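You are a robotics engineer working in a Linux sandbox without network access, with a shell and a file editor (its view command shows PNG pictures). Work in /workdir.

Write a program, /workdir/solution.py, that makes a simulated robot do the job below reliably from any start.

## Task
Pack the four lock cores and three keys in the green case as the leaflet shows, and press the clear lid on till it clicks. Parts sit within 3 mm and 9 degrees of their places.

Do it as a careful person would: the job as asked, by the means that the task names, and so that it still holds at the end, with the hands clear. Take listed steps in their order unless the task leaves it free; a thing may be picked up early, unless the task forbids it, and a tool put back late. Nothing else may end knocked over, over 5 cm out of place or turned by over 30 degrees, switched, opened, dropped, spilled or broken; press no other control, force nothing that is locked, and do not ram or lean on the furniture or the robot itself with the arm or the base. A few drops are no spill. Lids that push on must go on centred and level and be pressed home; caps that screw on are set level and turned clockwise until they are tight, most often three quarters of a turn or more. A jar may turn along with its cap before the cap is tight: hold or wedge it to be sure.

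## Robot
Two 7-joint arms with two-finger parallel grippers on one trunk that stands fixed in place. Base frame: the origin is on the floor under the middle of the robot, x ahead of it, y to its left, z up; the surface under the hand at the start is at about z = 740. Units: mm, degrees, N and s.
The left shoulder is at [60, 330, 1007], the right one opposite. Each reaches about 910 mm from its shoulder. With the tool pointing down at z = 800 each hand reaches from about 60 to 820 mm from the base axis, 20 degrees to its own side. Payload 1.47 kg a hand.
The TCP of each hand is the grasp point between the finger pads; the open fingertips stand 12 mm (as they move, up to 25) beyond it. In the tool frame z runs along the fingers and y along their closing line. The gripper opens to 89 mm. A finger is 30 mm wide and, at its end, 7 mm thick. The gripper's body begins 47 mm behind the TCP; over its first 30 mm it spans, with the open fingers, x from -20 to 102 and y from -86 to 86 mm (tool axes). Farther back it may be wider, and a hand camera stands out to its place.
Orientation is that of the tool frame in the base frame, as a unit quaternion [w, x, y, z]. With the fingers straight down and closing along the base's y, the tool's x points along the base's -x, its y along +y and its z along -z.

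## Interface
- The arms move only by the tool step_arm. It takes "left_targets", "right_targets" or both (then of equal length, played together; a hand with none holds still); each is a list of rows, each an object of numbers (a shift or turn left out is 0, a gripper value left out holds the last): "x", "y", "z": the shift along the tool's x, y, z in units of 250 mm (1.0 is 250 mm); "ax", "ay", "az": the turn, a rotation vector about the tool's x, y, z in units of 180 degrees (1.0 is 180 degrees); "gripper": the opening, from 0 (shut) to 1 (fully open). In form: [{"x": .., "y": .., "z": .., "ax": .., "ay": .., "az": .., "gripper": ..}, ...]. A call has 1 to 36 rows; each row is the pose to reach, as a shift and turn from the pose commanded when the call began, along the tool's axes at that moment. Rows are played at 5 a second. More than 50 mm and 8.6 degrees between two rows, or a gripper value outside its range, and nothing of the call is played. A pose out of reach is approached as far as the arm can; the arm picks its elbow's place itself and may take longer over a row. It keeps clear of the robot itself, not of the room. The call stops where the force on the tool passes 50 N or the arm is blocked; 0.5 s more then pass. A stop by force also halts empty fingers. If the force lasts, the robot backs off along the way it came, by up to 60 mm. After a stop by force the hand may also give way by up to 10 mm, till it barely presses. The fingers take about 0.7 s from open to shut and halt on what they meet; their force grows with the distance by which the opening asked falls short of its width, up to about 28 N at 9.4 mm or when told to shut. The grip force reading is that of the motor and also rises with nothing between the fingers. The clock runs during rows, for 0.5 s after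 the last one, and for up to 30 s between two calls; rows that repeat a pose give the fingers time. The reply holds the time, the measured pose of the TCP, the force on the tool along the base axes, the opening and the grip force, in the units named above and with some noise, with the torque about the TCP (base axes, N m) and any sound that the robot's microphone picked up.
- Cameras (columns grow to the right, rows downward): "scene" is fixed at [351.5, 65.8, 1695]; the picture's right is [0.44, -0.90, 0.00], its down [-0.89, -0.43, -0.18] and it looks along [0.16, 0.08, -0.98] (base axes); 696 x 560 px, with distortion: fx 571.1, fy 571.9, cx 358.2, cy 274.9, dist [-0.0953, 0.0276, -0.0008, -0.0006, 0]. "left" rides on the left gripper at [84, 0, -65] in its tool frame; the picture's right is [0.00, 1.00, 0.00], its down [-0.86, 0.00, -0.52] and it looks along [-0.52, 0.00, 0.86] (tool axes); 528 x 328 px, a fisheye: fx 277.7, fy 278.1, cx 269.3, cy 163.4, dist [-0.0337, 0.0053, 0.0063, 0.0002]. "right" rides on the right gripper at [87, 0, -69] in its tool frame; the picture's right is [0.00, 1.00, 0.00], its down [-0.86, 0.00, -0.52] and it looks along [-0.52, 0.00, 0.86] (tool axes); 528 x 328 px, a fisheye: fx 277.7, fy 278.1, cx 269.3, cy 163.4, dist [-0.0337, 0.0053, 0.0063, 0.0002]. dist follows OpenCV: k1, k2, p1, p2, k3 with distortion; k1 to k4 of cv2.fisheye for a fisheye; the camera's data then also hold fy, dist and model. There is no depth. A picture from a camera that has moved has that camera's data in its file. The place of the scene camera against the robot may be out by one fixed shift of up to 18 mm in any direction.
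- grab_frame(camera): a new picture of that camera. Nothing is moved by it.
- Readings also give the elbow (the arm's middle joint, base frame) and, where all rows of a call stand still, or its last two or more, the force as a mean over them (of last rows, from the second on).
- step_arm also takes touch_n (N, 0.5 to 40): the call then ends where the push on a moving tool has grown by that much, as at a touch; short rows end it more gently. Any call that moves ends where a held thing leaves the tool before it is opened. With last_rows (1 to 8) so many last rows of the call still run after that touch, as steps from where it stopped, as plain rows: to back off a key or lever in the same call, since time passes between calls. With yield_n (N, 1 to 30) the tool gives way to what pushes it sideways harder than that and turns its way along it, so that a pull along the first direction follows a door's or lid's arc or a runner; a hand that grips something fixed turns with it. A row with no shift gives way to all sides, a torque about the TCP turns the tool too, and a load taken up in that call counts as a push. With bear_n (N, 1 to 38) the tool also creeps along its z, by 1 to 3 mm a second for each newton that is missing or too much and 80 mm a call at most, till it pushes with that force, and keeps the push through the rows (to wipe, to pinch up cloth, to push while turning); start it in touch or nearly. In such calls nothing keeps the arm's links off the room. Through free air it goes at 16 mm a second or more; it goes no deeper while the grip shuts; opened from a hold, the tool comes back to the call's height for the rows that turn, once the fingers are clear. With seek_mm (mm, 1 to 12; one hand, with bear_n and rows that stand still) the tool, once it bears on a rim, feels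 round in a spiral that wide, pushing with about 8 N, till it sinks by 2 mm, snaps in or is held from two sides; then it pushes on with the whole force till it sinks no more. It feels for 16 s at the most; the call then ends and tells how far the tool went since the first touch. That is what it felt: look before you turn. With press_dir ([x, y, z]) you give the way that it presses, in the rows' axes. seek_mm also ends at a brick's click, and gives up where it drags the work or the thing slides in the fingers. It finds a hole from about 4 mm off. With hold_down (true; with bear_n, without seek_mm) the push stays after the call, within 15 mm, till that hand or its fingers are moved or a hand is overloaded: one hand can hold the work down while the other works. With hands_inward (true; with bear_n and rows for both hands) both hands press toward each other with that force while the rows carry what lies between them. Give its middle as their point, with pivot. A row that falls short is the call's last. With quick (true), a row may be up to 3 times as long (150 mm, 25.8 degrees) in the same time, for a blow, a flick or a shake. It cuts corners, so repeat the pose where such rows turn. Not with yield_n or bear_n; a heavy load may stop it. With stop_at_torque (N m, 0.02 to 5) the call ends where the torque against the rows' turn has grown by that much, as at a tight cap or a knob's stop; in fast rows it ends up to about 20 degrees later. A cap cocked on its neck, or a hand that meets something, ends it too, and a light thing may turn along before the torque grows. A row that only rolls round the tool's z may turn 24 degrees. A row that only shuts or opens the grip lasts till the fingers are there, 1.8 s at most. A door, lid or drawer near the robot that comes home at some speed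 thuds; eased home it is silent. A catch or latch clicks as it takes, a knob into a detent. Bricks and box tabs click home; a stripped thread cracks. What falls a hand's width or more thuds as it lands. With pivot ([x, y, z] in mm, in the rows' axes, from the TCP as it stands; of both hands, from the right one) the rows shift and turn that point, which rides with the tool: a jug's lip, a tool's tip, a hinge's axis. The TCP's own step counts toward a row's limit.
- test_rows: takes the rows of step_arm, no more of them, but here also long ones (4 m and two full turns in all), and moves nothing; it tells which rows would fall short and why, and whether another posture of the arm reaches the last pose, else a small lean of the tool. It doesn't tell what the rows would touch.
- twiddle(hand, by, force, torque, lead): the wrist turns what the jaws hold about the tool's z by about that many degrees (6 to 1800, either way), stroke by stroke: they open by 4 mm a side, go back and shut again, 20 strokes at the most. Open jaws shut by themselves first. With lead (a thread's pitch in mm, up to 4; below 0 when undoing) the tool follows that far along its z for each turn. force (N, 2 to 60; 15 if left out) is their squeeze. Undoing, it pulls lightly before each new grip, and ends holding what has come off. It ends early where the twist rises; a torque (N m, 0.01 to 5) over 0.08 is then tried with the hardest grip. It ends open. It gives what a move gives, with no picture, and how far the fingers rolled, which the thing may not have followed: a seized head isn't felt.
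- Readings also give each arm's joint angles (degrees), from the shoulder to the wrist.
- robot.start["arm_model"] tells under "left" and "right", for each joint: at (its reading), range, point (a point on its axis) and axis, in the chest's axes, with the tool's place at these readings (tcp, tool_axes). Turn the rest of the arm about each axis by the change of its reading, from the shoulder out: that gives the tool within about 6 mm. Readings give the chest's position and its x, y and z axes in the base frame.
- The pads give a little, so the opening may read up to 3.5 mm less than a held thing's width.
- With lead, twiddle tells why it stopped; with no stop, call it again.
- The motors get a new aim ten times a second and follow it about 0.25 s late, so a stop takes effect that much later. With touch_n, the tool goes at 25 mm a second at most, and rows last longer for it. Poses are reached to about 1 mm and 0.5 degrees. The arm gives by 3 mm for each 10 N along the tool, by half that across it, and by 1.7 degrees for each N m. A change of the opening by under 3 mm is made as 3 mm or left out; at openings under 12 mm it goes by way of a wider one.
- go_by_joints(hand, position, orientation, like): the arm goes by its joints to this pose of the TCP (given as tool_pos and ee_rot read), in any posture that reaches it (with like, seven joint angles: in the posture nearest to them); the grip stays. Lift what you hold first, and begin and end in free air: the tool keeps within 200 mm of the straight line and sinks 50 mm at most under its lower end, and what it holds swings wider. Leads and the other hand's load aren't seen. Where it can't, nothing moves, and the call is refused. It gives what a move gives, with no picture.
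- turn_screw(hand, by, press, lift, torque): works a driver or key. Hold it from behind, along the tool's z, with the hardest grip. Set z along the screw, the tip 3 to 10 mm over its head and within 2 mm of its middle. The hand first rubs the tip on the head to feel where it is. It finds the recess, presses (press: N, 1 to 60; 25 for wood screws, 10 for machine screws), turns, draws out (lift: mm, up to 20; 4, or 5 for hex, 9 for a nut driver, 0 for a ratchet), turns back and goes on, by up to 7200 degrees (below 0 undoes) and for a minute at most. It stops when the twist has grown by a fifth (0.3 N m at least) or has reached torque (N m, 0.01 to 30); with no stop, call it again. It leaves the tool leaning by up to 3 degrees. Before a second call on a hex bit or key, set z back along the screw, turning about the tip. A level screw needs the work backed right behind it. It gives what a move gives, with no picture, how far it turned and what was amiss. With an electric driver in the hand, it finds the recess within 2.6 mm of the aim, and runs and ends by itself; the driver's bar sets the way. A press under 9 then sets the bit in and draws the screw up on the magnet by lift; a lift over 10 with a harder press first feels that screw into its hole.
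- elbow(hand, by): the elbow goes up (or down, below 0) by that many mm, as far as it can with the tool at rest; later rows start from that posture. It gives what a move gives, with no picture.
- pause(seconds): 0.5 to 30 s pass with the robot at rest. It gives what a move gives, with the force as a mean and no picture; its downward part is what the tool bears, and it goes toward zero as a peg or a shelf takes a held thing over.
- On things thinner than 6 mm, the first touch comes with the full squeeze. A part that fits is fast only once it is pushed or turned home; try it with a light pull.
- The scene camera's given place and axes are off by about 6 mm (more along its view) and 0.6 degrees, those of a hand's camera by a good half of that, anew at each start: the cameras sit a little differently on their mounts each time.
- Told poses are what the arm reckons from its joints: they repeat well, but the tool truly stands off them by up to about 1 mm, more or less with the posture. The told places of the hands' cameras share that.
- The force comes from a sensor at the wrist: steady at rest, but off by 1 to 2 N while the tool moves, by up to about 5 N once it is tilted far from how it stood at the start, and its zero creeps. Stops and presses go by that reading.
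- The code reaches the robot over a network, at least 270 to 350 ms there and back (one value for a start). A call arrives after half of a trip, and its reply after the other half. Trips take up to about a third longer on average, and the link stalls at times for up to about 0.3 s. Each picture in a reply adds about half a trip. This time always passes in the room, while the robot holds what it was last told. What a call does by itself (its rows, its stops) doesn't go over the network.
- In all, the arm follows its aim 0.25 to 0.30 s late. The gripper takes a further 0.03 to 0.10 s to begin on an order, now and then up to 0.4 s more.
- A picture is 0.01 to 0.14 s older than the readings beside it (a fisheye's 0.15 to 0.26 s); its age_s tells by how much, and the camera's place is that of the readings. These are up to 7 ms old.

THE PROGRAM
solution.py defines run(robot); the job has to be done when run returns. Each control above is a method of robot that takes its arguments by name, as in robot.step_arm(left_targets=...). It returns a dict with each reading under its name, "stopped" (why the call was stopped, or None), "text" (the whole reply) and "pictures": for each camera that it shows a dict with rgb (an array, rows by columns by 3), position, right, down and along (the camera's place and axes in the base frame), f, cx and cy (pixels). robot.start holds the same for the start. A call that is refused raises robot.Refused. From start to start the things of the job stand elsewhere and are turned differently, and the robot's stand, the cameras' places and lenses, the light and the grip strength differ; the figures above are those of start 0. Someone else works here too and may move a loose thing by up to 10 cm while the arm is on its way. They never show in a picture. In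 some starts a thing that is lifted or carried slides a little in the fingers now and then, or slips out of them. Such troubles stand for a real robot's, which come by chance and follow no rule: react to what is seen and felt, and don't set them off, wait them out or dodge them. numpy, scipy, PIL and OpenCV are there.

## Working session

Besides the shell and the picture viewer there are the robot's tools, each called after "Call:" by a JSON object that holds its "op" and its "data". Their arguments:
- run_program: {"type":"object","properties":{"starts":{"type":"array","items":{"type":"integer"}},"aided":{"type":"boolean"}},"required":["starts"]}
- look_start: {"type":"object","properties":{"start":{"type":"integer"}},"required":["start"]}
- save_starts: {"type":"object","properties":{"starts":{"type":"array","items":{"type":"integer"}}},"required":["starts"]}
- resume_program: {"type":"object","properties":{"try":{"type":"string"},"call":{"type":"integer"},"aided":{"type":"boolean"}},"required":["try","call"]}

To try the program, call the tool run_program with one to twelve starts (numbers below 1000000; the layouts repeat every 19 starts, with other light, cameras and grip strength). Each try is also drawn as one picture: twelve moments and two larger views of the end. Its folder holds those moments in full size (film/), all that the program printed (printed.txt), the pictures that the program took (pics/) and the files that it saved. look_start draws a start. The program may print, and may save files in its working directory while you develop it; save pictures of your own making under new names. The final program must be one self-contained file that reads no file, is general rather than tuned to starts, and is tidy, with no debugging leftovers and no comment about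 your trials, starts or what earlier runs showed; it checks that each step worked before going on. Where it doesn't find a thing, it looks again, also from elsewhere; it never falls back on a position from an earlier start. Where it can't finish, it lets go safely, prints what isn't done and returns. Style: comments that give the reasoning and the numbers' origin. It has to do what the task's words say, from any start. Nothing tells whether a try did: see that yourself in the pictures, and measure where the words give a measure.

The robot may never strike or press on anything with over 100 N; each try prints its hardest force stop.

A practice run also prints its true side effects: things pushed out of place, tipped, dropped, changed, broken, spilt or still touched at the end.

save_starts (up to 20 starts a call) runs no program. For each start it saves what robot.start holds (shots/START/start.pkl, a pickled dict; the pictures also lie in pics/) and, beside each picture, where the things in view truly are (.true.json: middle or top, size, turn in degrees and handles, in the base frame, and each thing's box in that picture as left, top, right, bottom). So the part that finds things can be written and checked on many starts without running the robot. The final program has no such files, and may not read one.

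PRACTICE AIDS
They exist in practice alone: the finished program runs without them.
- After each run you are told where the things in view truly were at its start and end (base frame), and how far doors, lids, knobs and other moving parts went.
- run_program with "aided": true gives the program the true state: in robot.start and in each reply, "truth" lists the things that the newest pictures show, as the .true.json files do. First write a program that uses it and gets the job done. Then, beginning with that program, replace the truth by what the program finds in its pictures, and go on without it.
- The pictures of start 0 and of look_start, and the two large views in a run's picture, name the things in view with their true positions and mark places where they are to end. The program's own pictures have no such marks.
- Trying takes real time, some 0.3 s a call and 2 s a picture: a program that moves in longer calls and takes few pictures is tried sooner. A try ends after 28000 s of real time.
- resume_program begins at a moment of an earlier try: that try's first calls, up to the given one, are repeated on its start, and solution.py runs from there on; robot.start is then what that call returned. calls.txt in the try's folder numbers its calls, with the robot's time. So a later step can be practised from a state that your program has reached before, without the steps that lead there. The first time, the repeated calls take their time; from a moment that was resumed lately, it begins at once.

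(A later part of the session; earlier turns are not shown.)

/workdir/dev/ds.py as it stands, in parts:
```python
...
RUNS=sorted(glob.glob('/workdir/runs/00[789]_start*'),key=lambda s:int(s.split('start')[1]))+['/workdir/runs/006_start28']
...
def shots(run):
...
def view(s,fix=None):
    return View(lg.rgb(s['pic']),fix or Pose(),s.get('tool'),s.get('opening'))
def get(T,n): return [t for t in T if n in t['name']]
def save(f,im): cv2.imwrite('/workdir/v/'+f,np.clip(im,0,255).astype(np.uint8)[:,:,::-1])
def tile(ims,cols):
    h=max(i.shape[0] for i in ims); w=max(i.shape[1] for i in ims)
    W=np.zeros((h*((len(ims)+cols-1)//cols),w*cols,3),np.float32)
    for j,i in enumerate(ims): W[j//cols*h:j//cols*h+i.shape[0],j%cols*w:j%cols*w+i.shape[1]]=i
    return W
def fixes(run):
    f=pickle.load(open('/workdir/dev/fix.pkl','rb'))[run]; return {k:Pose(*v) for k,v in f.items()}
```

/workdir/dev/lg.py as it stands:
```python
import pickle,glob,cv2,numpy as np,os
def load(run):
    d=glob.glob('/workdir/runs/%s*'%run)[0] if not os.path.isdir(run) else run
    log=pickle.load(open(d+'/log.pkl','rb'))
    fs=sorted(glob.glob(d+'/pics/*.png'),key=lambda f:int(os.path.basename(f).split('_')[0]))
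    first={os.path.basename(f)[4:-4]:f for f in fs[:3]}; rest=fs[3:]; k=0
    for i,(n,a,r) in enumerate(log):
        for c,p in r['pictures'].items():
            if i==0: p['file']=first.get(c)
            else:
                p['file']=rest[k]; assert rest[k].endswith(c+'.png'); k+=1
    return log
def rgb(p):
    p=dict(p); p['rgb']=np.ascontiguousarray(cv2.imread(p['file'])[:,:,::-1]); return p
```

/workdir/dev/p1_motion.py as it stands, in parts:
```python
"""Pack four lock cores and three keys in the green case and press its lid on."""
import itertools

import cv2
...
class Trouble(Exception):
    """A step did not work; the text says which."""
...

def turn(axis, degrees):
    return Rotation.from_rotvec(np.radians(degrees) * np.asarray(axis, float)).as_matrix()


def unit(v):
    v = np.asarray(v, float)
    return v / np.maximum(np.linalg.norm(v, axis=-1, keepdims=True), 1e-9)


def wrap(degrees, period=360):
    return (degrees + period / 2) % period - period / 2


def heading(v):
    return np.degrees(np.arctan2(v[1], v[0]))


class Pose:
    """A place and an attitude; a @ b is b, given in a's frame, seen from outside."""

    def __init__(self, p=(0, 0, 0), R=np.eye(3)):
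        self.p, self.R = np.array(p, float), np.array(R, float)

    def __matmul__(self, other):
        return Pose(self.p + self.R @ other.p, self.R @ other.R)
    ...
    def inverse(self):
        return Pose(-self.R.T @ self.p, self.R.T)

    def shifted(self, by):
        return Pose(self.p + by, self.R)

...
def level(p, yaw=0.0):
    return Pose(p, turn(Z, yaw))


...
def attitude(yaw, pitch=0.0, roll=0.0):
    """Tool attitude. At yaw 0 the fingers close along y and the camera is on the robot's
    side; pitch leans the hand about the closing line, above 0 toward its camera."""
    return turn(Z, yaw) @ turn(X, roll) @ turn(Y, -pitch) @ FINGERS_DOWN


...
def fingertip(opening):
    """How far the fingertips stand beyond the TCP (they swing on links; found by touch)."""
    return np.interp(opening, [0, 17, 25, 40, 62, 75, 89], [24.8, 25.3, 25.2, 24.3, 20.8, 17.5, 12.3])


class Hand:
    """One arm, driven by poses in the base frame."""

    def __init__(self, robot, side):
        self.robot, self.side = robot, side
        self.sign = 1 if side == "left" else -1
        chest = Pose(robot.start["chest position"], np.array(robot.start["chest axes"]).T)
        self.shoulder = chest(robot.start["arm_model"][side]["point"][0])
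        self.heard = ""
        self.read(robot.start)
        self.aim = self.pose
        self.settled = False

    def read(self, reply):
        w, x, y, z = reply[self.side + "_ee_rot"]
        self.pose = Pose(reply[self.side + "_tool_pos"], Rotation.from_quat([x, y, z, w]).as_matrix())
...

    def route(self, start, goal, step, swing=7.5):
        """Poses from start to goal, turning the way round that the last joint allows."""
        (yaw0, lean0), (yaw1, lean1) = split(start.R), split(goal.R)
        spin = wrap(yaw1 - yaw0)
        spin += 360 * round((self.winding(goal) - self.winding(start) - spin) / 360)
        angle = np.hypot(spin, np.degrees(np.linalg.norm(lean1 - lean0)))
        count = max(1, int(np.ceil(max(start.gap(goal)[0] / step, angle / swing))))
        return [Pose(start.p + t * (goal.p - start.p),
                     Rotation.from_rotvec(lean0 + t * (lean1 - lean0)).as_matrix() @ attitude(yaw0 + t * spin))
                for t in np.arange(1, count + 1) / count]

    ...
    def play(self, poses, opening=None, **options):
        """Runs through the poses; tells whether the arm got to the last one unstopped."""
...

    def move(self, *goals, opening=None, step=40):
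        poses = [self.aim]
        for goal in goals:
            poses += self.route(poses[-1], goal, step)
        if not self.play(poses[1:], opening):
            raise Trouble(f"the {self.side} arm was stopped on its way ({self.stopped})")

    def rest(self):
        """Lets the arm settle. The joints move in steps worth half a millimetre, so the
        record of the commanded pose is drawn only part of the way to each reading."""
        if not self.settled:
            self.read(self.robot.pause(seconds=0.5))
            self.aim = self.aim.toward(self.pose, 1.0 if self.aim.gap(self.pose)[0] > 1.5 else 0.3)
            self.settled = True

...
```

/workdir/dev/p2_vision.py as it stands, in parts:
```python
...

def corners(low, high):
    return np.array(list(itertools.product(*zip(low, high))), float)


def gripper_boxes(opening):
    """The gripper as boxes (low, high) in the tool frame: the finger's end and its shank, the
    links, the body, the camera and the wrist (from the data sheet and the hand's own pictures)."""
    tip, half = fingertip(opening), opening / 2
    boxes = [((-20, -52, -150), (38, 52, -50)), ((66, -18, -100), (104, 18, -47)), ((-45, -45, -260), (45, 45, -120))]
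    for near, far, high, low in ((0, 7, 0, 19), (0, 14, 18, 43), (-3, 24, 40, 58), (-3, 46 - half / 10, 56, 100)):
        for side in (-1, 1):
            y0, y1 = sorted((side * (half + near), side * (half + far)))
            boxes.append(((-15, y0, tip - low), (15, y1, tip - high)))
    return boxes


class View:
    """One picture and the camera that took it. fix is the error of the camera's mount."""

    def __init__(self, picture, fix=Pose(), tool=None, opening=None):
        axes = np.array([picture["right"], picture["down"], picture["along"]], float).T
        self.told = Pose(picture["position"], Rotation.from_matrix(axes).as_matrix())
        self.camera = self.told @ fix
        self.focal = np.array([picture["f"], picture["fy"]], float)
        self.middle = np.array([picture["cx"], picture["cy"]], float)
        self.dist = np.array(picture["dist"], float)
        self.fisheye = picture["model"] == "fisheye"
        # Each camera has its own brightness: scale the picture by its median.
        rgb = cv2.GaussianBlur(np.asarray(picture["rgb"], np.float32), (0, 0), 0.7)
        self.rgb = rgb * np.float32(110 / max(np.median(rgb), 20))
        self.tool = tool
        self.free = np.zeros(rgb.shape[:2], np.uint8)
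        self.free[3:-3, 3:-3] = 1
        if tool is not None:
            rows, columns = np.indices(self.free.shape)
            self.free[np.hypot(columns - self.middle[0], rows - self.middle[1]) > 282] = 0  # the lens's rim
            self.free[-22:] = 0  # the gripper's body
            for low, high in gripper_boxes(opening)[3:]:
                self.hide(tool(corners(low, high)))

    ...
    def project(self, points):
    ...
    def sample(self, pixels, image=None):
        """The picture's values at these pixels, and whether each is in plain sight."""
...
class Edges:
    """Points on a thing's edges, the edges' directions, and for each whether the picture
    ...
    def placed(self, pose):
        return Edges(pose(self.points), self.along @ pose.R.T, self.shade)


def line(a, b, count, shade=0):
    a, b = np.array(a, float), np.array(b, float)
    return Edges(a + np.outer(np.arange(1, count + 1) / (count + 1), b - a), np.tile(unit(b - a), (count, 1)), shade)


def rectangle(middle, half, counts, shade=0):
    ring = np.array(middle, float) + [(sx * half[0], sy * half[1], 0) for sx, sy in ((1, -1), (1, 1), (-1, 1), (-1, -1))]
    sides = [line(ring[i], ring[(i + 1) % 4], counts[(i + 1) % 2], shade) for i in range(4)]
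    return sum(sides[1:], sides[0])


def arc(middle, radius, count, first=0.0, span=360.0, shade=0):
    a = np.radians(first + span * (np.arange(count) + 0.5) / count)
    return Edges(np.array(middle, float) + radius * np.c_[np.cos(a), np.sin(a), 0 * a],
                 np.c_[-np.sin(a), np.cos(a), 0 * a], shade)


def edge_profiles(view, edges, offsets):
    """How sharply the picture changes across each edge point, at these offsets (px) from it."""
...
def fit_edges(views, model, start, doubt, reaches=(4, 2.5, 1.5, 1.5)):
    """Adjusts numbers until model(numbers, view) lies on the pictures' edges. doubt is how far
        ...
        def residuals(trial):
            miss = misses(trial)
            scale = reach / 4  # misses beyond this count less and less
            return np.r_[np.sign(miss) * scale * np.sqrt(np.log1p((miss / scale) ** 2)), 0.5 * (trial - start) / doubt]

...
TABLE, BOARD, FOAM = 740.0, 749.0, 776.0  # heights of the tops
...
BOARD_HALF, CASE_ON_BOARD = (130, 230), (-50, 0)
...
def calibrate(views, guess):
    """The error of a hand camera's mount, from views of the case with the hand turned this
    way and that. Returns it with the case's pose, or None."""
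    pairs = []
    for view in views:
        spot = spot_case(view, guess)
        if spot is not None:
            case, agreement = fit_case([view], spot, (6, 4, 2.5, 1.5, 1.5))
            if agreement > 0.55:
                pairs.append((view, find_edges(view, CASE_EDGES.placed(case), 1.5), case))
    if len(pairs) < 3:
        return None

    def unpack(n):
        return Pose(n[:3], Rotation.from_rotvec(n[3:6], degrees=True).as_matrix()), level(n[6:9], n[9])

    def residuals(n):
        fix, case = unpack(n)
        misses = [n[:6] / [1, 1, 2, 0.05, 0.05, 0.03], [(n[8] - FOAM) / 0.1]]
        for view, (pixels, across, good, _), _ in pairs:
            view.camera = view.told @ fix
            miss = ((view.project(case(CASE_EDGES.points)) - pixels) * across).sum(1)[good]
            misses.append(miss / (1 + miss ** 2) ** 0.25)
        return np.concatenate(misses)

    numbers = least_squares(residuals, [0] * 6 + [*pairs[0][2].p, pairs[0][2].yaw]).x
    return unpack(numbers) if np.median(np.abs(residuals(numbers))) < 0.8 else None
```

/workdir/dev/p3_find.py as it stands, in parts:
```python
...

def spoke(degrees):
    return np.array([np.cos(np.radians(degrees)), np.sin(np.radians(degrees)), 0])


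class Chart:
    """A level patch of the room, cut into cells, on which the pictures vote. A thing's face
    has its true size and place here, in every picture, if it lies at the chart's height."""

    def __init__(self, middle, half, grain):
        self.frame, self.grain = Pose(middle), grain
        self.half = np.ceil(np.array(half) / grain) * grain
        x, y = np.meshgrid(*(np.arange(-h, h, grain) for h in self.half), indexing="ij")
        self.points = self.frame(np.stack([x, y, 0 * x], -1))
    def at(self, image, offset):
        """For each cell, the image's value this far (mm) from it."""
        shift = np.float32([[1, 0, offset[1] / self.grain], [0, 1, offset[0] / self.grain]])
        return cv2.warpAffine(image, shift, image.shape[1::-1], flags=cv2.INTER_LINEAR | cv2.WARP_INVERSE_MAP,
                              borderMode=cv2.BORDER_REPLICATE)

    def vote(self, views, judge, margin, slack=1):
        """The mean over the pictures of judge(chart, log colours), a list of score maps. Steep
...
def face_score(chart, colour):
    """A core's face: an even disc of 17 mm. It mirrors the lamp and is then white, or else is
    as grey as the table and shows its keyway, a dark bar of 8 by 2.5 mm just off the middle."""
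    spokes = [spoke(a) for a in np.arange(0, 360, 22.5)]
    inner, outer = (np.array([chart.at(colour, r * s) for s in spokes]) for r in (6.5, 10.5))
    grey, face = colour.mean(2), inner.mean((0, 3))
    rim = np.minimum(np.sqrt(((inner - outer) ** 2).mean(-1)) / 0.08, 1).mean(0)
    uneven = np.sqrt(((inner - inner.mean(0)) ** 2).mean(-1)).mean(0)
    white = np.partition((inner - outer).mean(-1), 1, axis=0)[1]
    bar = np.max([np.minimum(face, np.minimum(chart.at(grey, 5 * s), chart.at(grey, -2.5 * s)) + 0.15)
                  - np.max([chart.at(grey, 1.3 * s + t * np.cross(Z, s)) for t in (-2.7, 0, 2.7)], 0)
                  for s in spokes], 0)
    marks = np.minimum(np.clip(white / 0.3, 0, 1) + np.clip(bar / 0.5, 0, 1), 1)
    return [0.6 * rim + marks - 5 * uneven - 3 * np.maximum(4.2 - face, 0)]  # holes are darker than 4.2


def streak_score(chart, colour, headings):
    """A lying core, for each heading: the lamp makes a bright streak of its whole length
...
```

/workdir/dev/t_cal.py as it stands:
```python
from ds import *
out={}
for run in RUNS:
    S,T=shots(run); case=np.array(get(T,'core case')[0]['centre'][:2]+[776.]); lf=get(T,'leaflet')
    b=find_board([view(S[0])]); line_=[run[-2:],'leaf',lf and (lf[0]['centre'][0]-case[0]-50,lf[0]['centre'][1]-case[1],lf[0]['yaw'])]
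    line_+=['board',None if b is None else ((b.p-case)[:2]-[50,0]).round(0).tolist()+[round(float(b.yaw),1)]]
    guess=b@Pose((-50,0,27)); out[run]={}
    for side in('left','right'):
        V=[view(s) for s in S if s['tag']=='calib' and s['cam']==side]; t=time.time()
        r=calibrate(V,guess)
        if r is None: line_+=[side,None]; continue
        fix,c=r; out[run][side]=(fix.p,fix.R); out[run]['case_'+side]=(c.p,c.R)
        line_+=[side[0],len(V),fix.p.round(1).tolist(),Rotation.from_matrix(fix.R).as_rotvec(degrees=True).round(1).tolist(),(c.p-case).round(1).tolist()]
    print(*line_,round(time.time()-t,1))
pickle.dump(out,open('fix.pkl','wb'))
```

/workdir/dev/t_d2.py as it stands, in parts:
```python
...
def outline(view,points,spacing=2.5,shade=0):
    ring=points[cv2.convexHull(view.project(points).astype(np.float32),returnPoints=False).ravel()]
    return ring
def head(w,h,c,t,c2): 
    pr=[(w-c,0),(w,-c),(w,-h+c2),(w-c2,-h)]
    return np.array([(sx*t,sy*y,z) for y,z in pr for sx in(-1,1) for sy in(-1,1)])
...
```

```bash
cd /workdir/dev; python3 - <<'E'
s=open('p1_motion.py').read()
s=s.replace("import itertools\n","import functools\nimport itertools\nfrom collections import namedtuple\n")
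s=s.replace('''def heading(v):
    return np.degrees(np.arctan2(v[1], v[0]))
''','''def heading(v):
    return np.degrees(np.arctan2(v[1], v[0]))


def spoke(degrees):
    return np.array([np.cos(np.radians(degrees)), np.sin(np.radians(degrees)), 0])


def corners(low, high):
    return np.array(list(itertools.product(*zip(low, high))), float)
''')
s=s.replace('''def turn(axis, degrees):
    return Rotation.from_rotvec(np.radians(degrees) * np.asarray(axis, float)).as_matrix()
''','''def turn(axis, degrees):
    return cv2.Rodrigues(np.radians(degrees) * np.asarray(axis, float))[0]
''')
s=s.replace('''    def move(self, *goals, opening=None, step=40):
        poses = [self.aim]
        for goal in goals:
            poses += self.route(poses[-1], goal, step)
        if not self.play(poses[1:], opening):
            raise Trouble(f"the {self.side} arm was stopped on its way ({self.stopped})")
''','''    def path(self, start, goals, step=40, swing=7.5):
        poses = [start]
        for goal in goals:
            poses += self.route(poses[-1], goal, step, swing)
        return poses[1:]

    def can_follow(self, goals):
        """Asks the robot, which also knows its joints' ends, its trunk and the other arm."""
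        rows = self.rows(self.path(self.aim, goals, 400, 45)[:36])
        return "fall short" not in self.robot.test_rows(**{self.side + "_targets": rows})["text"]

    def move(self, *goals, step=40):
        if not self.play(self.path(self.aim, goals, step)):
            raise Trouble(f"the {self.side} arm was stopped on its way ({self.stopped})")

    def feel(self, goal, force, step):
        """Goes straight to the goal unless it touches something; tells whether it got there."""
        return self.play(self.path(self.aim, [goal], step), touch_n=force)
''')
s=s.replace("def route(self, start, goal, step, swing=7.5):","def route(self, start, goal, step, swing):")
s=s.replace('''        self.settled = False

    def read''','''        self.settled = False
        self.mount = Mount(Pose(), np.ones(3))

    def read''')
s=s.replace('''class Hand:
''','''def gripper_boxes(opening):
    """The gripper as boxes (low, high) in the tool frame: the body, the camera, the wrist, and
    each finger's end, shank and links (from the data sheet and the hand's own pictures)."""
    tip, half = fingertip(opening), opening / 2
    boxes = [((-20, -52, -150), (38, 52, -50)), ((66, -18, -100), (104, 18, -47)), ((-45, -45, -260), (45, 45, -120))]
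    for near, far, high, low in ((0, 7, 0, 19), (0, 14, 18, 43), (-3, 24, 40, 58), (-3, 46 - half / 10, 56, 100)):
        for side in (-1, 1):
            y0, y1 = sorted((side * (half + near), side * (half + far)))
            boxes.append(((-15, y0, tip - low), (15, y1, tip - high)))
    return boxes


def skin(low, high, spacing):
    """Points all over the surface of a box."""
    axes = [np.linspace(a, b, int(np.ceil((b - a) / spacing)) + 1) for a, b in zip(low, high)]
    points = np.stack(np.meshgrid(*axes), -1).reshape(-1, 3)
    return points[(np.isclose(points, low) | np.isclose(points, high)).any(1)]


@functools.lru_cache(maxsize=None)
def gripper_skin(opening):
    """Closest together on the fingers, which go between things."""
    return np.vstack([skin(*box, spacing) for box, spacing in
                      zip(gripper_boxes(opening), (18, 13, 45, 4, 4, 8, 8, 15, 15, 22, 22))])


# What is learnt of a hand's camera at each start: the error of its told place, and its colour cast.
Mount = namedtuple("Mount", "fix cast")


class Hand:
''')
s+='''
    def look(self):
        self.rest()
        picture = self.robot.grab_frame(camera=self.side)["pictures"][self.side]
        return View(picture, self.mount, self.pose, self.opening)
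'''
open('p1_motion.py','w').write(s)

s=open('p2_vision.py').read()
a=s.index("def corners"); b=s.index("class View")
s=s[:a]+s[b:]
s=s.replace('''    """One picture and the camera that took it. fix is the error of the camera's mount."""

    def __init__(self, picture, fix=Pose(), tool=None, opening=None):''','''    """One picture and the camera that took it."""

    def __init__(self, picture, mount=Mount(Pose(), np.ones(3)), tool=None, opening=None):''')
s=s.replace("self.camera = self.told @ fix\n        self.focal","self.camera = self.told @ mount.fix\n        self.focal")
s=s.replace("self.rgb = rgb * np.float32(110 / max(np.median(rgb), 20))","self.rgb = rgb * np.float32(110 / max(np.median(rgb), 20) / mount.cast)")
s=s.replace('''def arc(''','''def outline(view, points):
    """The order in which points of a convex solid make up its outline in the picture."""
    return cv2.convexHull(view.project(points).astype(np.float32), returnPoints=False).ravel()


def arc(''')
s=s.replace('''    """The error of a hand camera's mount, from views of the case with the hand turned this
    way and that. Returns it with the case's pose, or None."""''','''    """A hand camera's Mount and the case's pose, from views of the case with the hand turned
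    this way and that, or None. The told axes are far better than such views could make them."""''')
s=s.replace('''    return unpack(numbers) if np.median(np.abs(residuals(numbers))) < 0.8 else None
''','''    if np.median(np.abs(residuals(numbers))) > 0.8:
        return None
    fix, case = unpack(numbers)
    grey_strip = case(line((4, -50, 0), (4, 50, 0), 20).points)  # the foam between the rows
    cast = np.median([view.sample(view.project(grey_strip))[0] for view, _, _ in pairs], (0, 1))
    return Mount(fix, cast / cast.mean()), case
''')
open('p2_vision.py','w').write(s)

s=open('p3_find.py').read()
a=s.index("def spoke"); b=s.index("class Chart")
s=s[:a]+s[b:]
s=s.replace('''    return [0.6 * rim + marks - 5 * uneven - 3 * np.maximum(4.2 - face, 0)]  # holes are darker than 4.2''',
'''    warm = (inner[..., 0] - inner[..., 2]).mean(0)
    # Holes are darker than 4.2 (half the picture's median), wood is warmer than 0.25.
    return [0.6 * rim + marks - 5 * uneven - 3 * np.maximum(4.2 - face, 0) - 3 * np.maximum(warm - 0.25, 0)]''')
s+='''

def peaks(chart, scores, least):
    """(score, place, index of the score map) of the local maxima above least."""
    best = scores.max(0)
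    found = np.argwhere((best > least) & (best == cv2.dilate(best, np.ones((7, 7)))))
    return [(best[i, j], chart.points[i, j], scores[:, i, j].argmax()) for i, j in found]


def find_leaflet(views, board):
    """The foot of the leaflet behind the board, where the table gives way to white paper."""
    def brightening(chart, colour):
        return [np.minimum(chart.at(colour, 3 * board.R[:, 0]) - chart.at(colour, -3 * board.R[:, 0]), 0.4).mean(2)]

    chart = Chart((*board((175, 0, 0))[:2], TABLE), (70, 110), 1.0)
    score, best = chart.vote(views, brightening, 4, 0)[0], (0.2, None)
    for x, yaw in itertools.product(range(142, 210), range(-8, 9)):
        foot = board @ level((x, 0, TABLE - BOARD), yaw)
        cells = (foot(np.outer(np.arange(-90, 91, 10), Y)) - chart.points[0, 0]).round().astype(int)
        value = score[cells[:, 0].clip(0, len(score) - 1), cells[:, 1]].mean()
        if value > best[0]:
            best = value, foot @ Pose((-4, 0, 0))  # the paper's thickness and the blur
    return best[1]
'''
open('p3_find.py','w').write(s)
s=open('ds.py').read()
s=s.replace("fix or Pose()","fix or Mount(Pose(),np.ones(3))").replace("return {k:Pose(*v) for k,v in f.items()}","return {k:Pose(*v) if len(v)==2 else Mount(Pose(*v[:2]),v[2]) for k,v in f.items()}")
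open('ds.py','w').write(s)
s=open('t_cal.py').read()
s=s.replace("fix,c=r; out[run][side]=(fix.p,fix.R)","(fix,cast),c=r; out[run][side]=(fix.p,fix.R,cast)")
open('t_cal.py','w').write(s)
E
cat > p4_things.py <<'E'


# ---------------------------------------------------------------- what is in the way

# An upright obstacle that reaches down to the table: a rectangle, grown all round by a radius.
Block = namedtuple("Block", "x y yaw half_x half_y top radius")


def block(frame, middle, half, top, radius=0.0):
    return Block(*frame((*middle, 0))[:2], frame.yaw, *half, top, radius)


def distances(blocks, points):
    """The distance (below 0: depth) of each point to each block."""
    x, y, yaw, half_x, half_y, top, radius = np.array(blocks, np.float32).T[..., None]
    points = np.asarray(points, np.float32).reshape(-1, 3)
    dx, dy, above = points[:, 0] - x, points[:, 1] - y, points[:, 2] - top
    cos, sin = np.cos(np.radians(yaw)), np.sin(np.radians(yaw))
    u, v = np.abs(dx * cos + dy * sin) - half_x, np.abs(dy * cos - dx * sin) - half_y
    aside = np.hypot(np.maximum(u, 0), np.maximum(v, 0)) + np.minimum(np.maximum(u, v), 0) - radius
    return np.where((aside > 0) & (above > 0), np.hypot(aside, above), np.maximum(aside, above))


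class Room:
    """The kit's fixtures and the board's neighbours, placed by the case, and the loose things."""

    def __init__(self, case):
        self.things = []
        self.place(case)

    def place(self, case):
        self.case = level((*case.p[:2], FOAM), case.yaw)
        self.board = board = self.case @ Pose((-CASE_ON_BOARD[0], -CASE_ON_BOARD[1], BOARD - FOAM))
        self.leaflet = board @ Pose((148, 0, TABLE - BOARD))  # as near as it can stand, till it is seen
        # Fingers may come close to what things rest on: these tops are taken 1.5 mm low.
        self.floors = [block(board, (0, 0), (2000, 2000), TABLE - 1.5), block(board, (0, 0), BOARD_HALF, BOARD - 1.5)]
        self.foam = block(case, (0, 0), (26, 59), FOAM - 1.5)
        self.base = block(case, (0, 0), (38, 71), 762)  # with the jig that holds it
        self.holders = [block(case, (x, 150), (13, 42), 763) for x in (35, -25)]
        self.stands = [block(case, (-25, -138), (8, 41), 763), block(case, (35, -138), (8, 14), 763)]
        self.neighbours = [block(board, (0, 540), (140, 180), 786), block(board, (0, 540), (120, 150), 895),
                           block(board, (40, -520), (200, 150), 781)]  # basket, its heap, folded shirts

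    def blocks(self, without=None):
        return (self.floors + [self.foam, self.base] + self.holders + self.stands + self.neighbours
                + [thing.block() for thing in self.things if thing is not without])

    def gaps(self, points, blocks):
        """How far the points stay from each block, and from the leaflet, which leans back 20 degrees."""
        paper = self.leaflet.inverse()(points) @ (turn(Y, 20) @ -X)
        return np.r_[distances(blocks, points).min(1), paper.min()]

    def bare(self, points, height, room):
        """Where a thing could rest at this height with so much room round its middle."""
        on = distances([self.floors[1], self.foam], points * [1, 1, 0])
        ground = {TABLE: on[0] > 4, BOARD: (on[0] < 2) & (on[1] > 0), FOAM: on[1] < 0}[height]
        others = self.stands + self.neighbours + [t.block() for t in self.things if t.packed or isinstance(t, Lid)]
        ground &= distances(others + [self.base] * (height != FOAM), points * [1, 1, 0]).min(0) > room
        return (ground & (self.leaflet.inverse()(points)[..., 0].ravel() < -room)).reshape(points.shape[:-1])

    def ground(self, point):
        return BOARD if distances(self.floors[1:], point * [1, 1, 0])[0, 0] < 0 else TABLE

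    def free_spots(self, thing):
        """Places on the bare table in front of the board, to set a thing down in between."""
        spots = [self.board((-195, y, TABLE - BOARD)) for y in (40, -40, 120, -120, 200)]
        return [spot for spot in spots if all(np.linalg.norm((other.pose.p - spot)[:2]) > 70
                                              for other in self.things if other is not thing and not other.packed)]


# ---------------------------------------------------------------- the things to pack

# A way to hold a thing. tool: the hand in the thing's frame as it shuts; held: the same once
# it has shut; width: what the jaws then read; opening: before; rough: only good for moving it.
Grip = namedtuple("Grip", "tool held width opening cost rough")


def pinch(point, R, width, bite, aside=0.0):
    """The tool pose that has the point between the pads, bite mm up from the fingertips."""
    return Pose(np.array(point) - R @ (aside, 0, fingertip(width) - bite), R)


class Thing:
    """Its frame has the origin in the middle of its top, and z up, as it stands in the case."""
    spins = (0, 180)  # turns about z that leave it looking the same
    shorts = (0,)  # how far short of its seat it may be let go, to sink by itself
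    packed = False

    def __init__(self, pose):
        self.pose = pose

    @property
    def upright(self):
        return self.pose.R[2, 2] > 0.95

    @property
    def middle(self):
        return self.pose((0, 0, -self.height / 2))

    @property
    def box(self):
        return (-self.half[0], -self.half[1], -self.height), (*self.half, 0)

    def block(self):
        points = self.pose(corners(*self.box))
        middle, size, yaw = cv2.minAreaRect(points[:, :2].astype(np.float32))
        return Block(*middle, yaw, size[0] / 2, size[1] / 2, points[:, 2].max(), 0)

    def alike(self, pose):
        return [pose @ level((0, 0, 0), spin) for spin in self.spins]

    def in_between(self, spots):
        """Lists of poses to set it down in, if it can't go into the case at once; best first."""
        return []


class Core(Thing):
    name, half, height = "lock core", (8.5, 8.5), 27
    depth, release, push = 15, 22.5, 20  # mm into the foam; opening to let go; N to seat it
    spins, shorts = range(0, 360, 15), (0, 4, 8)
    FLANGE, BODY, SAG = 16.4, 12.2, 6  # as the jaws read; lying, the thin end sags by 6 degrees
    flange_known = False

    @classmethod
    def lying(cls, middle, ground, flange_heading):
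        return Pose((*middle[:2], ground + 7.1), turn(Z, flange_heading) @ turn(Y, 90 - cls.SAG)) @ Pose((0, 0, 13.5))

    def block(self):
        return Block(*self.pose.p[:2], 0, 0, 0, self.pose.p[2], 8.5) if self.upright else super().block()

    def in_between(self, spots):
        standing = [pose for spot in spots for pose in self.alike(Pose(spot + self.height * Z))]
        lying = [self.lying(spot, spot[2], yaw) for spot in spots[:1] for yaw in range(0, 360, 15)]
        return [standing] if self.upright else [standing, lying]

    def grips(self):
        flange = np.array([0, 0, -1.2])
        if self.upright:
            tools = [pinch(flange, attitude(0, pitch), self.FLANGE, 5.5) for pitch in range(-30, 31, 10)]
            return [Grip(tool, tool, self.FLANGE, 30, 0, False) for tool in tools]
        grips, own, yaw = [], self.pose.inverse(), heading(self.pose.R[:, 2])
        for side, pitch in itertools.product((0, 180), (-25, -12, 0, 12, 18, 25)):
            # The flange's middle is 8.3 mm over the ground, so a leaning pad takes it near its low corner.
            aside = np.sign(pitch) * max(15 - 3.1 / max(np.sin(np.radians(abs(pitch))), 0.1), 0)
            tool = own @ pinch(self.pose(flange), attitude(yaw + side, pitch), self.FLANGE, 4 if pitch else 6.5, aside)
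            grips.append(Grip(tool, tool, self.FLANGE, 28, 0, True))
        for side, aside in itertools.product((90, -90), (0, 6, -6, 11, -11)):  # by its ends, beside a wall
            tool = own @ pinch(self.middle, attitude(yaw + side), self.height, 5.5, aside)
            grips.append(Grip(tool, tool, self.height, 36, 4 + abs(aside) / 4, True))
        return grips

    def edges(self, view, pose):
        """The face's rim, and below it the outline of the body."""
        eye = heading(pose.inverse()(view.camera.p))
        side = 6.05 * spoke(eye + 90)
        edges = arc((0, 0, 0), 8.05, 24) + arc((0, 0, -self.height), 6.05, 8, eye - 80, 160)
        for flank in (side, -side):
            edges += line(flank - 13 * Z, flank - self.height * Z, 6)
        return edges.placed(pose)

    def measure(self, views, room):
        """Finds it again in a close view and measures its pose; tells whether it is there."""
        near = find_cores(views[-1:], room, self.middle, (28, 28), 0.8)
        near = [core for core in near if core.upright == self.upright]
        if not near:
            return False
        core = min(near, key=lambda c: np.linalg.norm(c.middle - self.middle))
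        if core.upright:
            height = core.pose.p[2]
            fits = [fit_edges(views[-1:], lambda n, view: self.edges(view, Pose((*n, height))),
                              core.pose.p[:2] + shift, (2, 2), (2.5, 1.5, 1.5))
                    for shift in ((0, 0), (1.5, 0), (-1.5, 0), (0, 1.5), (0, -1.5))]
            self.pose = Pose((*max(fits, key=lambda fit: fit[1])[0], height))
            return True
        ground = core.middle[2] - 7.1
        headings = heading(core.pose.R[:, 2]) + np.arange(-15, 16, 3)
        chart = Chart((*core.middle[:2], ground + 11), (26, 26), 0.5)
        scores = chart.vote(views[-1:], lambda c, colour: streak_score(c, colour, headings), 1, 0)
        index, row, column = np.unravel_index(scores.argmax(), scores.shape)
        poses = [self.lying(chart.points[row, column], ground, headings[index] + end) for end in (0, 180)]
        self.pose = max(poses, key=lambda pose: pose.R[:, 2] @ self.pose.R[:, 2] if self.flange_known
                        else flange_score(views, pose))
        return True


def flange_score(views, pose):
    """How clearly the flange of a lying core stands out from its body at this end."""
    total, steps = 0.0, np.arange(-3, 3.1, 0.5)
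    shifts = np.array([(0, y, z) for y in steps for z in steps])
    for view in views:
        eye = heading(pose.inverse()(view.camera.p))
        ears = [arc((0, 0, z), 8.3, 5, eye + first, 70) for z in (0, -2.5) for first in (55, -125)]
        ears += [line(8.3 * spoke(eye + a) + Z, 8.3 * spoke(eye + a) - 3.5 * Z, 3) for a in (90, -90)]
        ears = sum(ears[1:], ears[0])
        tries = Edges((ears.points + shifts[:, None]).reshape(-1, 3), np.tile(ears.along, (len(shifts), 1)))
        _, _, sharp, seen = edge_profiles(view, tries.placed(pose), np.zeros(1))
        if unit(view.camera.p - pose.p)[2] > 0.8 and seen.all():
            total += np.minimum(sharp, 12).reshape(len(shifts), -1).mean(1).max()
    return total


def find_cores(views, room, middle, half, least):
    """The loose cores in a patch of the room, the clearest first."""
    found, headings = [], np.arange(0, 180, 15)
    for ground in (TABLE, BOARD, FOAM):
        faces, streaks = (Chart((*middle[:2], ground + up), np.array(half) + 20, 1.5) for up in (Core.height, 11))
        bare = room.bare(faces.points, ground, 4)
        if not bare.any():
            continue
        for score, point, _ in peaks(faces, bare * faces.vote(views, face_score, 10), least):
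            found.append((score, Core(Pose(point))))
        scores = streaks.vote(views, lambda chart, colour: streak_score(chart, colour, headings), 12)
        for score, point, index in peaks(streaks, bare * scores, least):
            found.append((score, Core(Core.lying(point, ground, headings[index]))))
    cores = []
    for _, core in sorted(found, key=lambda pair: -pair[0]):
        if all(np.linalg.norm((core.middle - other.middle)[:2]) > 16 for other in cores):
            cores.append(core)
    return cores


class Key(Thing):
    height, depth, release, push = 48, 21, 14, 15

    def __init__(self, pose, brass):
        super().__init__(pose)
        self.name, self.half = ("brass key", (1.45, 10.8)) if brass else ("black key", (2.5, 10.8))
        # The head is a plate 20.5 mm high with its corners cut off.
        self.head = np.array([(a * self.half[0], b * y, z) for y, z in ((6.7, 0), (10.8, -4.1), (10.8, -16.1), (6.4, -20.5))
                              for a in (-1, 1) for b in (-1, 1)])

    def grips(self):
        width = 2 * self.half[0]
        tools = [pinch((0, 0, -9), attitude(90, pitch), width, 5) for pitch in range(-35, 36, 5)]
        return [Grip(tool, tool, width, 20, 0, False) for tool in tools]

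    def edges(self, view, pose, like):
        ring = pose(self.head[outline(view, like(self.head))])
        sides = [line(a, b, 3) for a, b in zip(ring, np.roll(ring, -1, 0))]
        return sum(sides[1:], sides[0])

    def measure(self, views, room):
        fits = [fit_edges(views[-1:], lambda n, view: self.edges(view, self.pose.shifted((*n, 0)), self.pose),
                          shift, (2, 2), (3, 2, 1.5)) for shift in itertools.product((0, -2.5, 2.5), repeat=2)]
        shift, agreement = max(fits, key=lambda fit: fit[1])
        if agreement > 0.6:
            self.pose = self.pose.shifted((*shift, 0))
        return agreement > 0.6


class Lid(Thing):
    name, half, height = "lid", (29.4, 62.3), 47
    depth, release, push = 15, 72, 44
    WALL = 2.4

    def in_between(self, spots):
        return [[level(spot + self.height * Z, yaw) for spot in spots for yaw in (0, 180)]]

    def grips(self):
        grips, width = [], 2 * self.half[0]
        for pitch, along in itertools.product(range(-35, 36, 5), (0, 20, -20)):
            tool = pinch((0, along, -11), attitude(90, pitch), width, 10)
            grips += [Grip(tool, tool, width, opening, abs(along) / 6 + (76 - opening) / 5, False) for opening in (76, 70)]
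        # Out of reach otherwise: with the closing line tilted, the light lid tips to fit the pads.
        for pitch, roll in itertools.product(range(-30, 31, 15), (12, -12, 20, -20, 28, -28)):
            tool, held = (pinch((0, 0, -14 - deeper), attitude(90, pitch, tilt), width, 10)
                          for tilt, deeper in ((roll, 0), (0, abs(roll) / 2)))
            grips.append(Grip(tool, held, width, 88, 3, True))
        return grips

    def edges(self, view, pose, like):
        """The top's edges, and the rim: its outside where the wall is seen from outside, else its inside."""
        eye, edges = like.inverse()(view.camera.p), rectangle((0, 0, -0.2), self.half, (8, 16))
        for axis, sign in itertools.product((0, 1), (1, -1)):
            out, along = sign * np.eye(3)[axis], np.eye(3)[1 - axis] * (self.half[1 - axis] - self.WALL)
            middle = out * (self.half[axis] - self.WALL * (eye @ out < self.half[axis])) - self.height * Z
            edges += line(middle - along, middle + along, (16, 8)[axis])
        return edges.placed(pose)

    def measure(self, views, room):
        lid = find_lid(views[-1:], room, self.middle, (30, 30))
        if lid is None:
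            return False
        numbers, agreement = fit_edges(views[-1:], lambda n, view: self.edges(view, lid.pose @ level((*n[:2], 0), n[2]), lid.pose),
                                       (0, 0, 0), (4, 4, 3), (8, 5, 3, 2, 1.5))
        if agreement > 0.45:
            self.pose = lid.pose @ level((*numbers[:2], 0), numbers[2])
        return agreement > 0.45


def find_lid(views, room, middle, half):
    """The lid where the edges of its top and of its rim are all seen best, or None."""
    best, others = (0.85, None), [thing.block() for thing in room.things if thing.packed]
    for ground in (BOARD, TABLE):
        charts = [Chart((*middle[:2], ground + up), np.array(half) + 70, 2.0) for up in (0, Lid.height)]
        edges = sum(chart.vote(views, edge_score, 2) for chart in charts) / 2
        ground_points = charts[0].points * [1, 1, 0]
        on_board, off_case = (distances([b], ground_points).reshape(edges.shape[1:]) for b in (room.floors[1], room.base))
        allowed = (on_board < 5 if ground == BOARD else on_board > 25) & (off_case > 15)
        allowed &= room.leaflet.inverse()(ground_points)[..., 0] < -20
        allowed &= (np.abs(ground_points - middle)[..., :2] < half).all(-1)
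        for yaw in range(0, 180, 5):
            rim = rectangle((0, 0, 0), Lid.half, (5, 10)).placed(level((0, 0, 0), yaw))
            score = allowed * np.mean([charts[0].at(edges[round(heading(along) / 15) % 12], point)
                                       for point, along in zip(rim.points, rim.along)], 0)
            if score.max() > best[0]:
                place = charts[1].points[score > score.max() - 0.01].mean(0)
                best = score.max(), Lid(level(place, yaw))
    return best[1]
E
python3 t_cal.py >/dev/null
cat > t_g.py <<'E'
from ds import *
E=[];EL=[];EK=[]
for run in RUNS[int(sys.argv[1])::2]:
    S,T=shots(run); F=fixes(run); room=Room(F['case_left']); b=room.board.p
    V=[view(s,F[s['cam']]) for s in S if s['tag']=='survey']; t0=time.time()
    room.leaflet=find_leaflet(V,room.board); lid=find_lid(V,room,room.board((-50,0,0)),(200,340)); room.things=[lid]
    cores=find_cores(V,room,room.board((-50,0,0)),(200,340),1.0); t1=time.time()-t0
    tr=[np.array(t['centre']) for t in get(T,'matched')]
    print(run[-2:],round(t1,1),[round(min(np.linalg.norm(c.middle-t) for t in tr),1) for c in cores],[int(heading(c.pose.R[:,2])) for c in cores if not c.upright],end=' ')
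    for s in S:
        if s['tag'] not in('core','lid','key'): continue
        v=view(s,F[s['cam']])
        if s['tag']=='core':
            c0=min(cores,key=lambda c:np.linalg.norm(c.middle-v.tool((10,0,80)))); c=Core(c0.pose); ok=c.measure(V+[v],room)
            e=min(np.linalg.norm((c.middle-t)[:2]) for t in tr); E.append(e)
            if not ok or e>2 or not c.upright: print('core',ok,round(e,1),'' if c.upright else int(heading(c.pose.R[:,2])),end='; ')
        if s['tag']=='lid':
            l=Lid(lid.pose); ok=l.measure([v],room); t=get(T,'lid')[0]; e=np.r_[(l.middle-t['centre'])[:2],wrap(l.pose.yaw+90-t['yaw'],180)]; EL.append(e)
            if not ok or abs(e).max()>1.8: print('lid',ok,e.round(1),end='; ')
        if s['tag']=='key':
            ks=[Key(room.case@Pose(p,turn(Y,-3)),br) for p,br in(((-27.4,-110,21),0),((-27.4,-165,21),0),((32.6,-137.3,21),1))]
            k=min(ks,key=lambda k:np.linalg.norm(k.pose.p-v.tool((10,0,60)))); ok=k.measure([v],room); EK.append(F['case_right'].inverse()(k.pose.p)[:2]-([32.6,-137.3] if 'brass' in k.name else [-27.4,-110 if k is ks[0] else -165]))
            if not ok: print('key lost',end='; ')
    print()
print(np.percentile(E,[50,90,100]).round(1),np.std(EL,0).round(2),np.mean(EK,0).round(2),np.std(EK,0).round(2))
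E
export OMP_NUM_THREADS=1; python3 t_g.py 0 > /tmp/a & python3 t_g.py 1 >/tmp/b; wait; cat /tmp/a /tmp/b | sed 's/np.float64//g'
```

```text
19 9.8 [(1.7), (1.5), (1.8), (2.1), (81.2)] [90] core True 2.2 ; core True 1.7 87; core True 1.3 90; 
21 10.8 [(2.0), (1.4), (2.2), (0.5), (93.5), (84.3)] [0] core True 0.5 180; core True 1.2 -174; 
23 11.5 [(0.8), (2.9), (1.3), (1.4), (115.7), (119.5)] [14] core True 0.7 24; core True 1.7 27; 
25 10.7 [(1.0), (1.5), (1.9), (2.1)] [105] core True 1.9 102; core True 1.6 99; 
27 11.0 [(1.4), (2.7), (2.8), (3.4)] [75] core True 0.9 75; core True 1.8 78; 
30 10.6 [(3.1), (2.7), (2.6), (1.3), (135.5), (109.6)] [] 
32 10.2 [(1.0), (2.5), (2.0), (2.0)] [90] core True 1.4 96; core True 0.9 96; 
34 10.6 [(9.8), (3.5), (101.5), (1.0), (1.9), (103.6)] [] 
36 10.6 [(2.8), (2.1), (2.5), (2.5), (115.6), (108.6)] [] lid True [-0.8 -2.2 -0.4]; 
28 8.4 [(10.0), (3.1), (2.7), (1.4)] [] core False 3.0 ; 
[0.8 1.6 3. ] [0.74 0.89 0.44] [-0.1   0.06] [0.39 0.25]
20 9.9 [(1.1), (1.6), (1.6), (0.7)] [] 
22 11.0 [(1.5), (2.3), (3.9), (2.5)] [] 
24 11.2 [(2.3), (1.3), (2.2), (1.3), (129.9)] [] lid False [-2.1  0.2 -3. ]; 
26 11.0 [(1.6), (2.3), (2.1), (1.7), (133.6), (100.8)] [0] core True 2.8 3; core True 2.2 180; 
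29 10.4 [(3.8), (2.2), (1.2), (89.8), (79.3), (1.0)] [] 
31 10.6 [(3.9), (2.8), (2.5), (3.5)] [] key lost; 
33 10.3 [(2.4), (0.6), (2.4), (1.7)] [] 
35 10.5 [(1.7), (2.2), (0.8), (1.5), (116.8)] [] lid True [-0.4 -2.4  0.4]; 
37 10.5 [(1.8), (1.4), (1.9), (1.2), (81.6), (92.8)] [] core True 5.1 ; 
[0.8 1.8 5.1] [0.86 1.06 0.78] [-0.12 -0.28] [0.3  1.36]
```

```bash
cd /workdir/dev; cat > t_h.py <<'E'
from ds import *
ims=[]
def crop(v,p,e=None,n=60):
    c=v.project(p); im=cv2.resize(cv2.getRectSubPix(v.rgb,(n,n),tuple(map(float,c))),(300,300),interpolation=cv2.INTER_CUBIC)*1.2
    if e is not None:
        for q in (v.project(e.points)-c+n/2)*300/n: cv2.circle(im,tuple(q.astype(int).tolist()),1,(255,0,0),-1)
    ims.append(im)
for r in ('23','34','28','37','31','24'):
    run=[u for u in RUNS if u.endswith(r)][0]
    S,T=shots(run); F=fixes(run); room=Room(F['case_left']); b=room.board.p
    V=[view(s,F[s['cam']]) for s in S if s['tag']=='survey']
    l=get(T,'lid')[0]; lid=Lid(level(np.array(l['centre'][:2]+[796]),l['yaw']+90)); room.things=[lid]; room.leaflet=find_leaflet(V,room.board)
    tr=[np.array(t['centre']) for t in get(T,'matched')]
    if r in('23','34','28'):
        cores=find_cores(V,room,room.board((-50,0,0)),(200,340),1.0)
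        print(r,[(c.middle-b).round().tolist() for c in cores],[(t-b).round().tolist() for t in tr])
    for s in S:
        v=view(s,F[s['cam']]) if s['cam']!='scene' else None
        if s['tag']=='core' and r=='23':
            c=[c for c in cores if not c.upright][0]
            if np.linalg.norm(c.middle-v.tool((10,0,80)))<30:
                c=Core(c.pose); c.measure([v],room); h=heading(c.pose.R[:,2]); print('  ',round(h),[[round(float(flange_score([w],Core.lying(c.middle,740,h+e))),1) for e in(0,180)] for w in V+[v]])
        if s['tag']=='core' and r in('28','37'):
            t=min(tr,key=lambda t:np.linalg.norm(t-v.tool((10,0,80)))); c=Core(Pose((*t[:2],776 if t[2]>758 else 767))); ok=c.measure([v],room)
            if not ok or np.linalg.norm((c.middle-t)[:2])>2.5: crop(v,t,c.edges(v,c.pose)); print(r,ok,(t-b).round())
        if s['tag']=='key' and r=='31':
            ks=[Key(room.case@Pose(p,turn(Y,-3)),br) for p,br in(((-27.4,-110,21),0),((-27.4,-165,21),0),((32.6,-137.3,21),1))]
            k=min(ks,key=lambda k:np.linalg.norm(k.pose.p-v.tool((10,0,60)))); print(k.measure([v],room)); crop(v,k.middle,k.edges(v,k.pose,k.pose),90)
        if s['tag']=='lid' and r=='24':
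            print(lid.measure([v],room),find_lid([v],room,lid.middle,(30,30))); crop(v,lid.middle,lid.edges(v,lid.pose,lid.pose),240)
save('o1.png',tile(ims,4))
E
python3 t_h.py
```

```text
23 [[-153.0, -106.0, -2.0], [-99.0, 200.0, 14.0], [-9.0, 209.0, 14.0], [-143.0, 38.0, 4.0], [-33.0, 36.0, 40.0], [-35.0, 2.0, 40.0]] [[-102.0, 199.0, 13.0], [-9.0, 207.0, 13.0], [-143.0, 36.0, 4.0], [-153.0, -106.0, -2.0]]
   -156 [[0.0, 0.0], [0.0, 0.0], [0.0, 0.0], [0.0, 0.0], [0.0, 0.0], [10.9, 8.0], [0.0, 7.3], [6.2, 5.5]]
   -153 [[0.0, 0.0], [0.0, 0.0], [0.0, 0.0], [0.0, 0.0], [0.0, 0.0], [10.6, 8.0], [0.0, 7.2], [7.0, 4.7]]
34 [[-134.0, 26.0, 4.0], [-138.0, -187.0, 4.0], [-32.0, 35.0, 40.0], [-39.0, 282.0, 4.0], [-69.0, 210.0, 14.0], [-32.0, 2.0, 40.0]] [[-40.0, 282.0, 4.0], [-71.0, 209.0, 13.0], [-129.0, 24.0, 13.0], [-141.0, -190.0, 4.0]]
28 [[-134.0, 126.0, 4.0], [-47.0, -96.0, 14.0], [-117.0, 261.0, 4.0], [-83.0, 312.0, 4.0]] [[-116.0, 259.0, 4.0], [-48.0, -93.0, 13.0], [-129.0, 125.0, 13.0], [-84.0, 311.0, 4.0]]
28 False [-48. -93.  13.]
True
False
True <ds.Lid object at 0x7f62c2bd2750>
False <ds.Lid object at 0x7f62ab534590>
```

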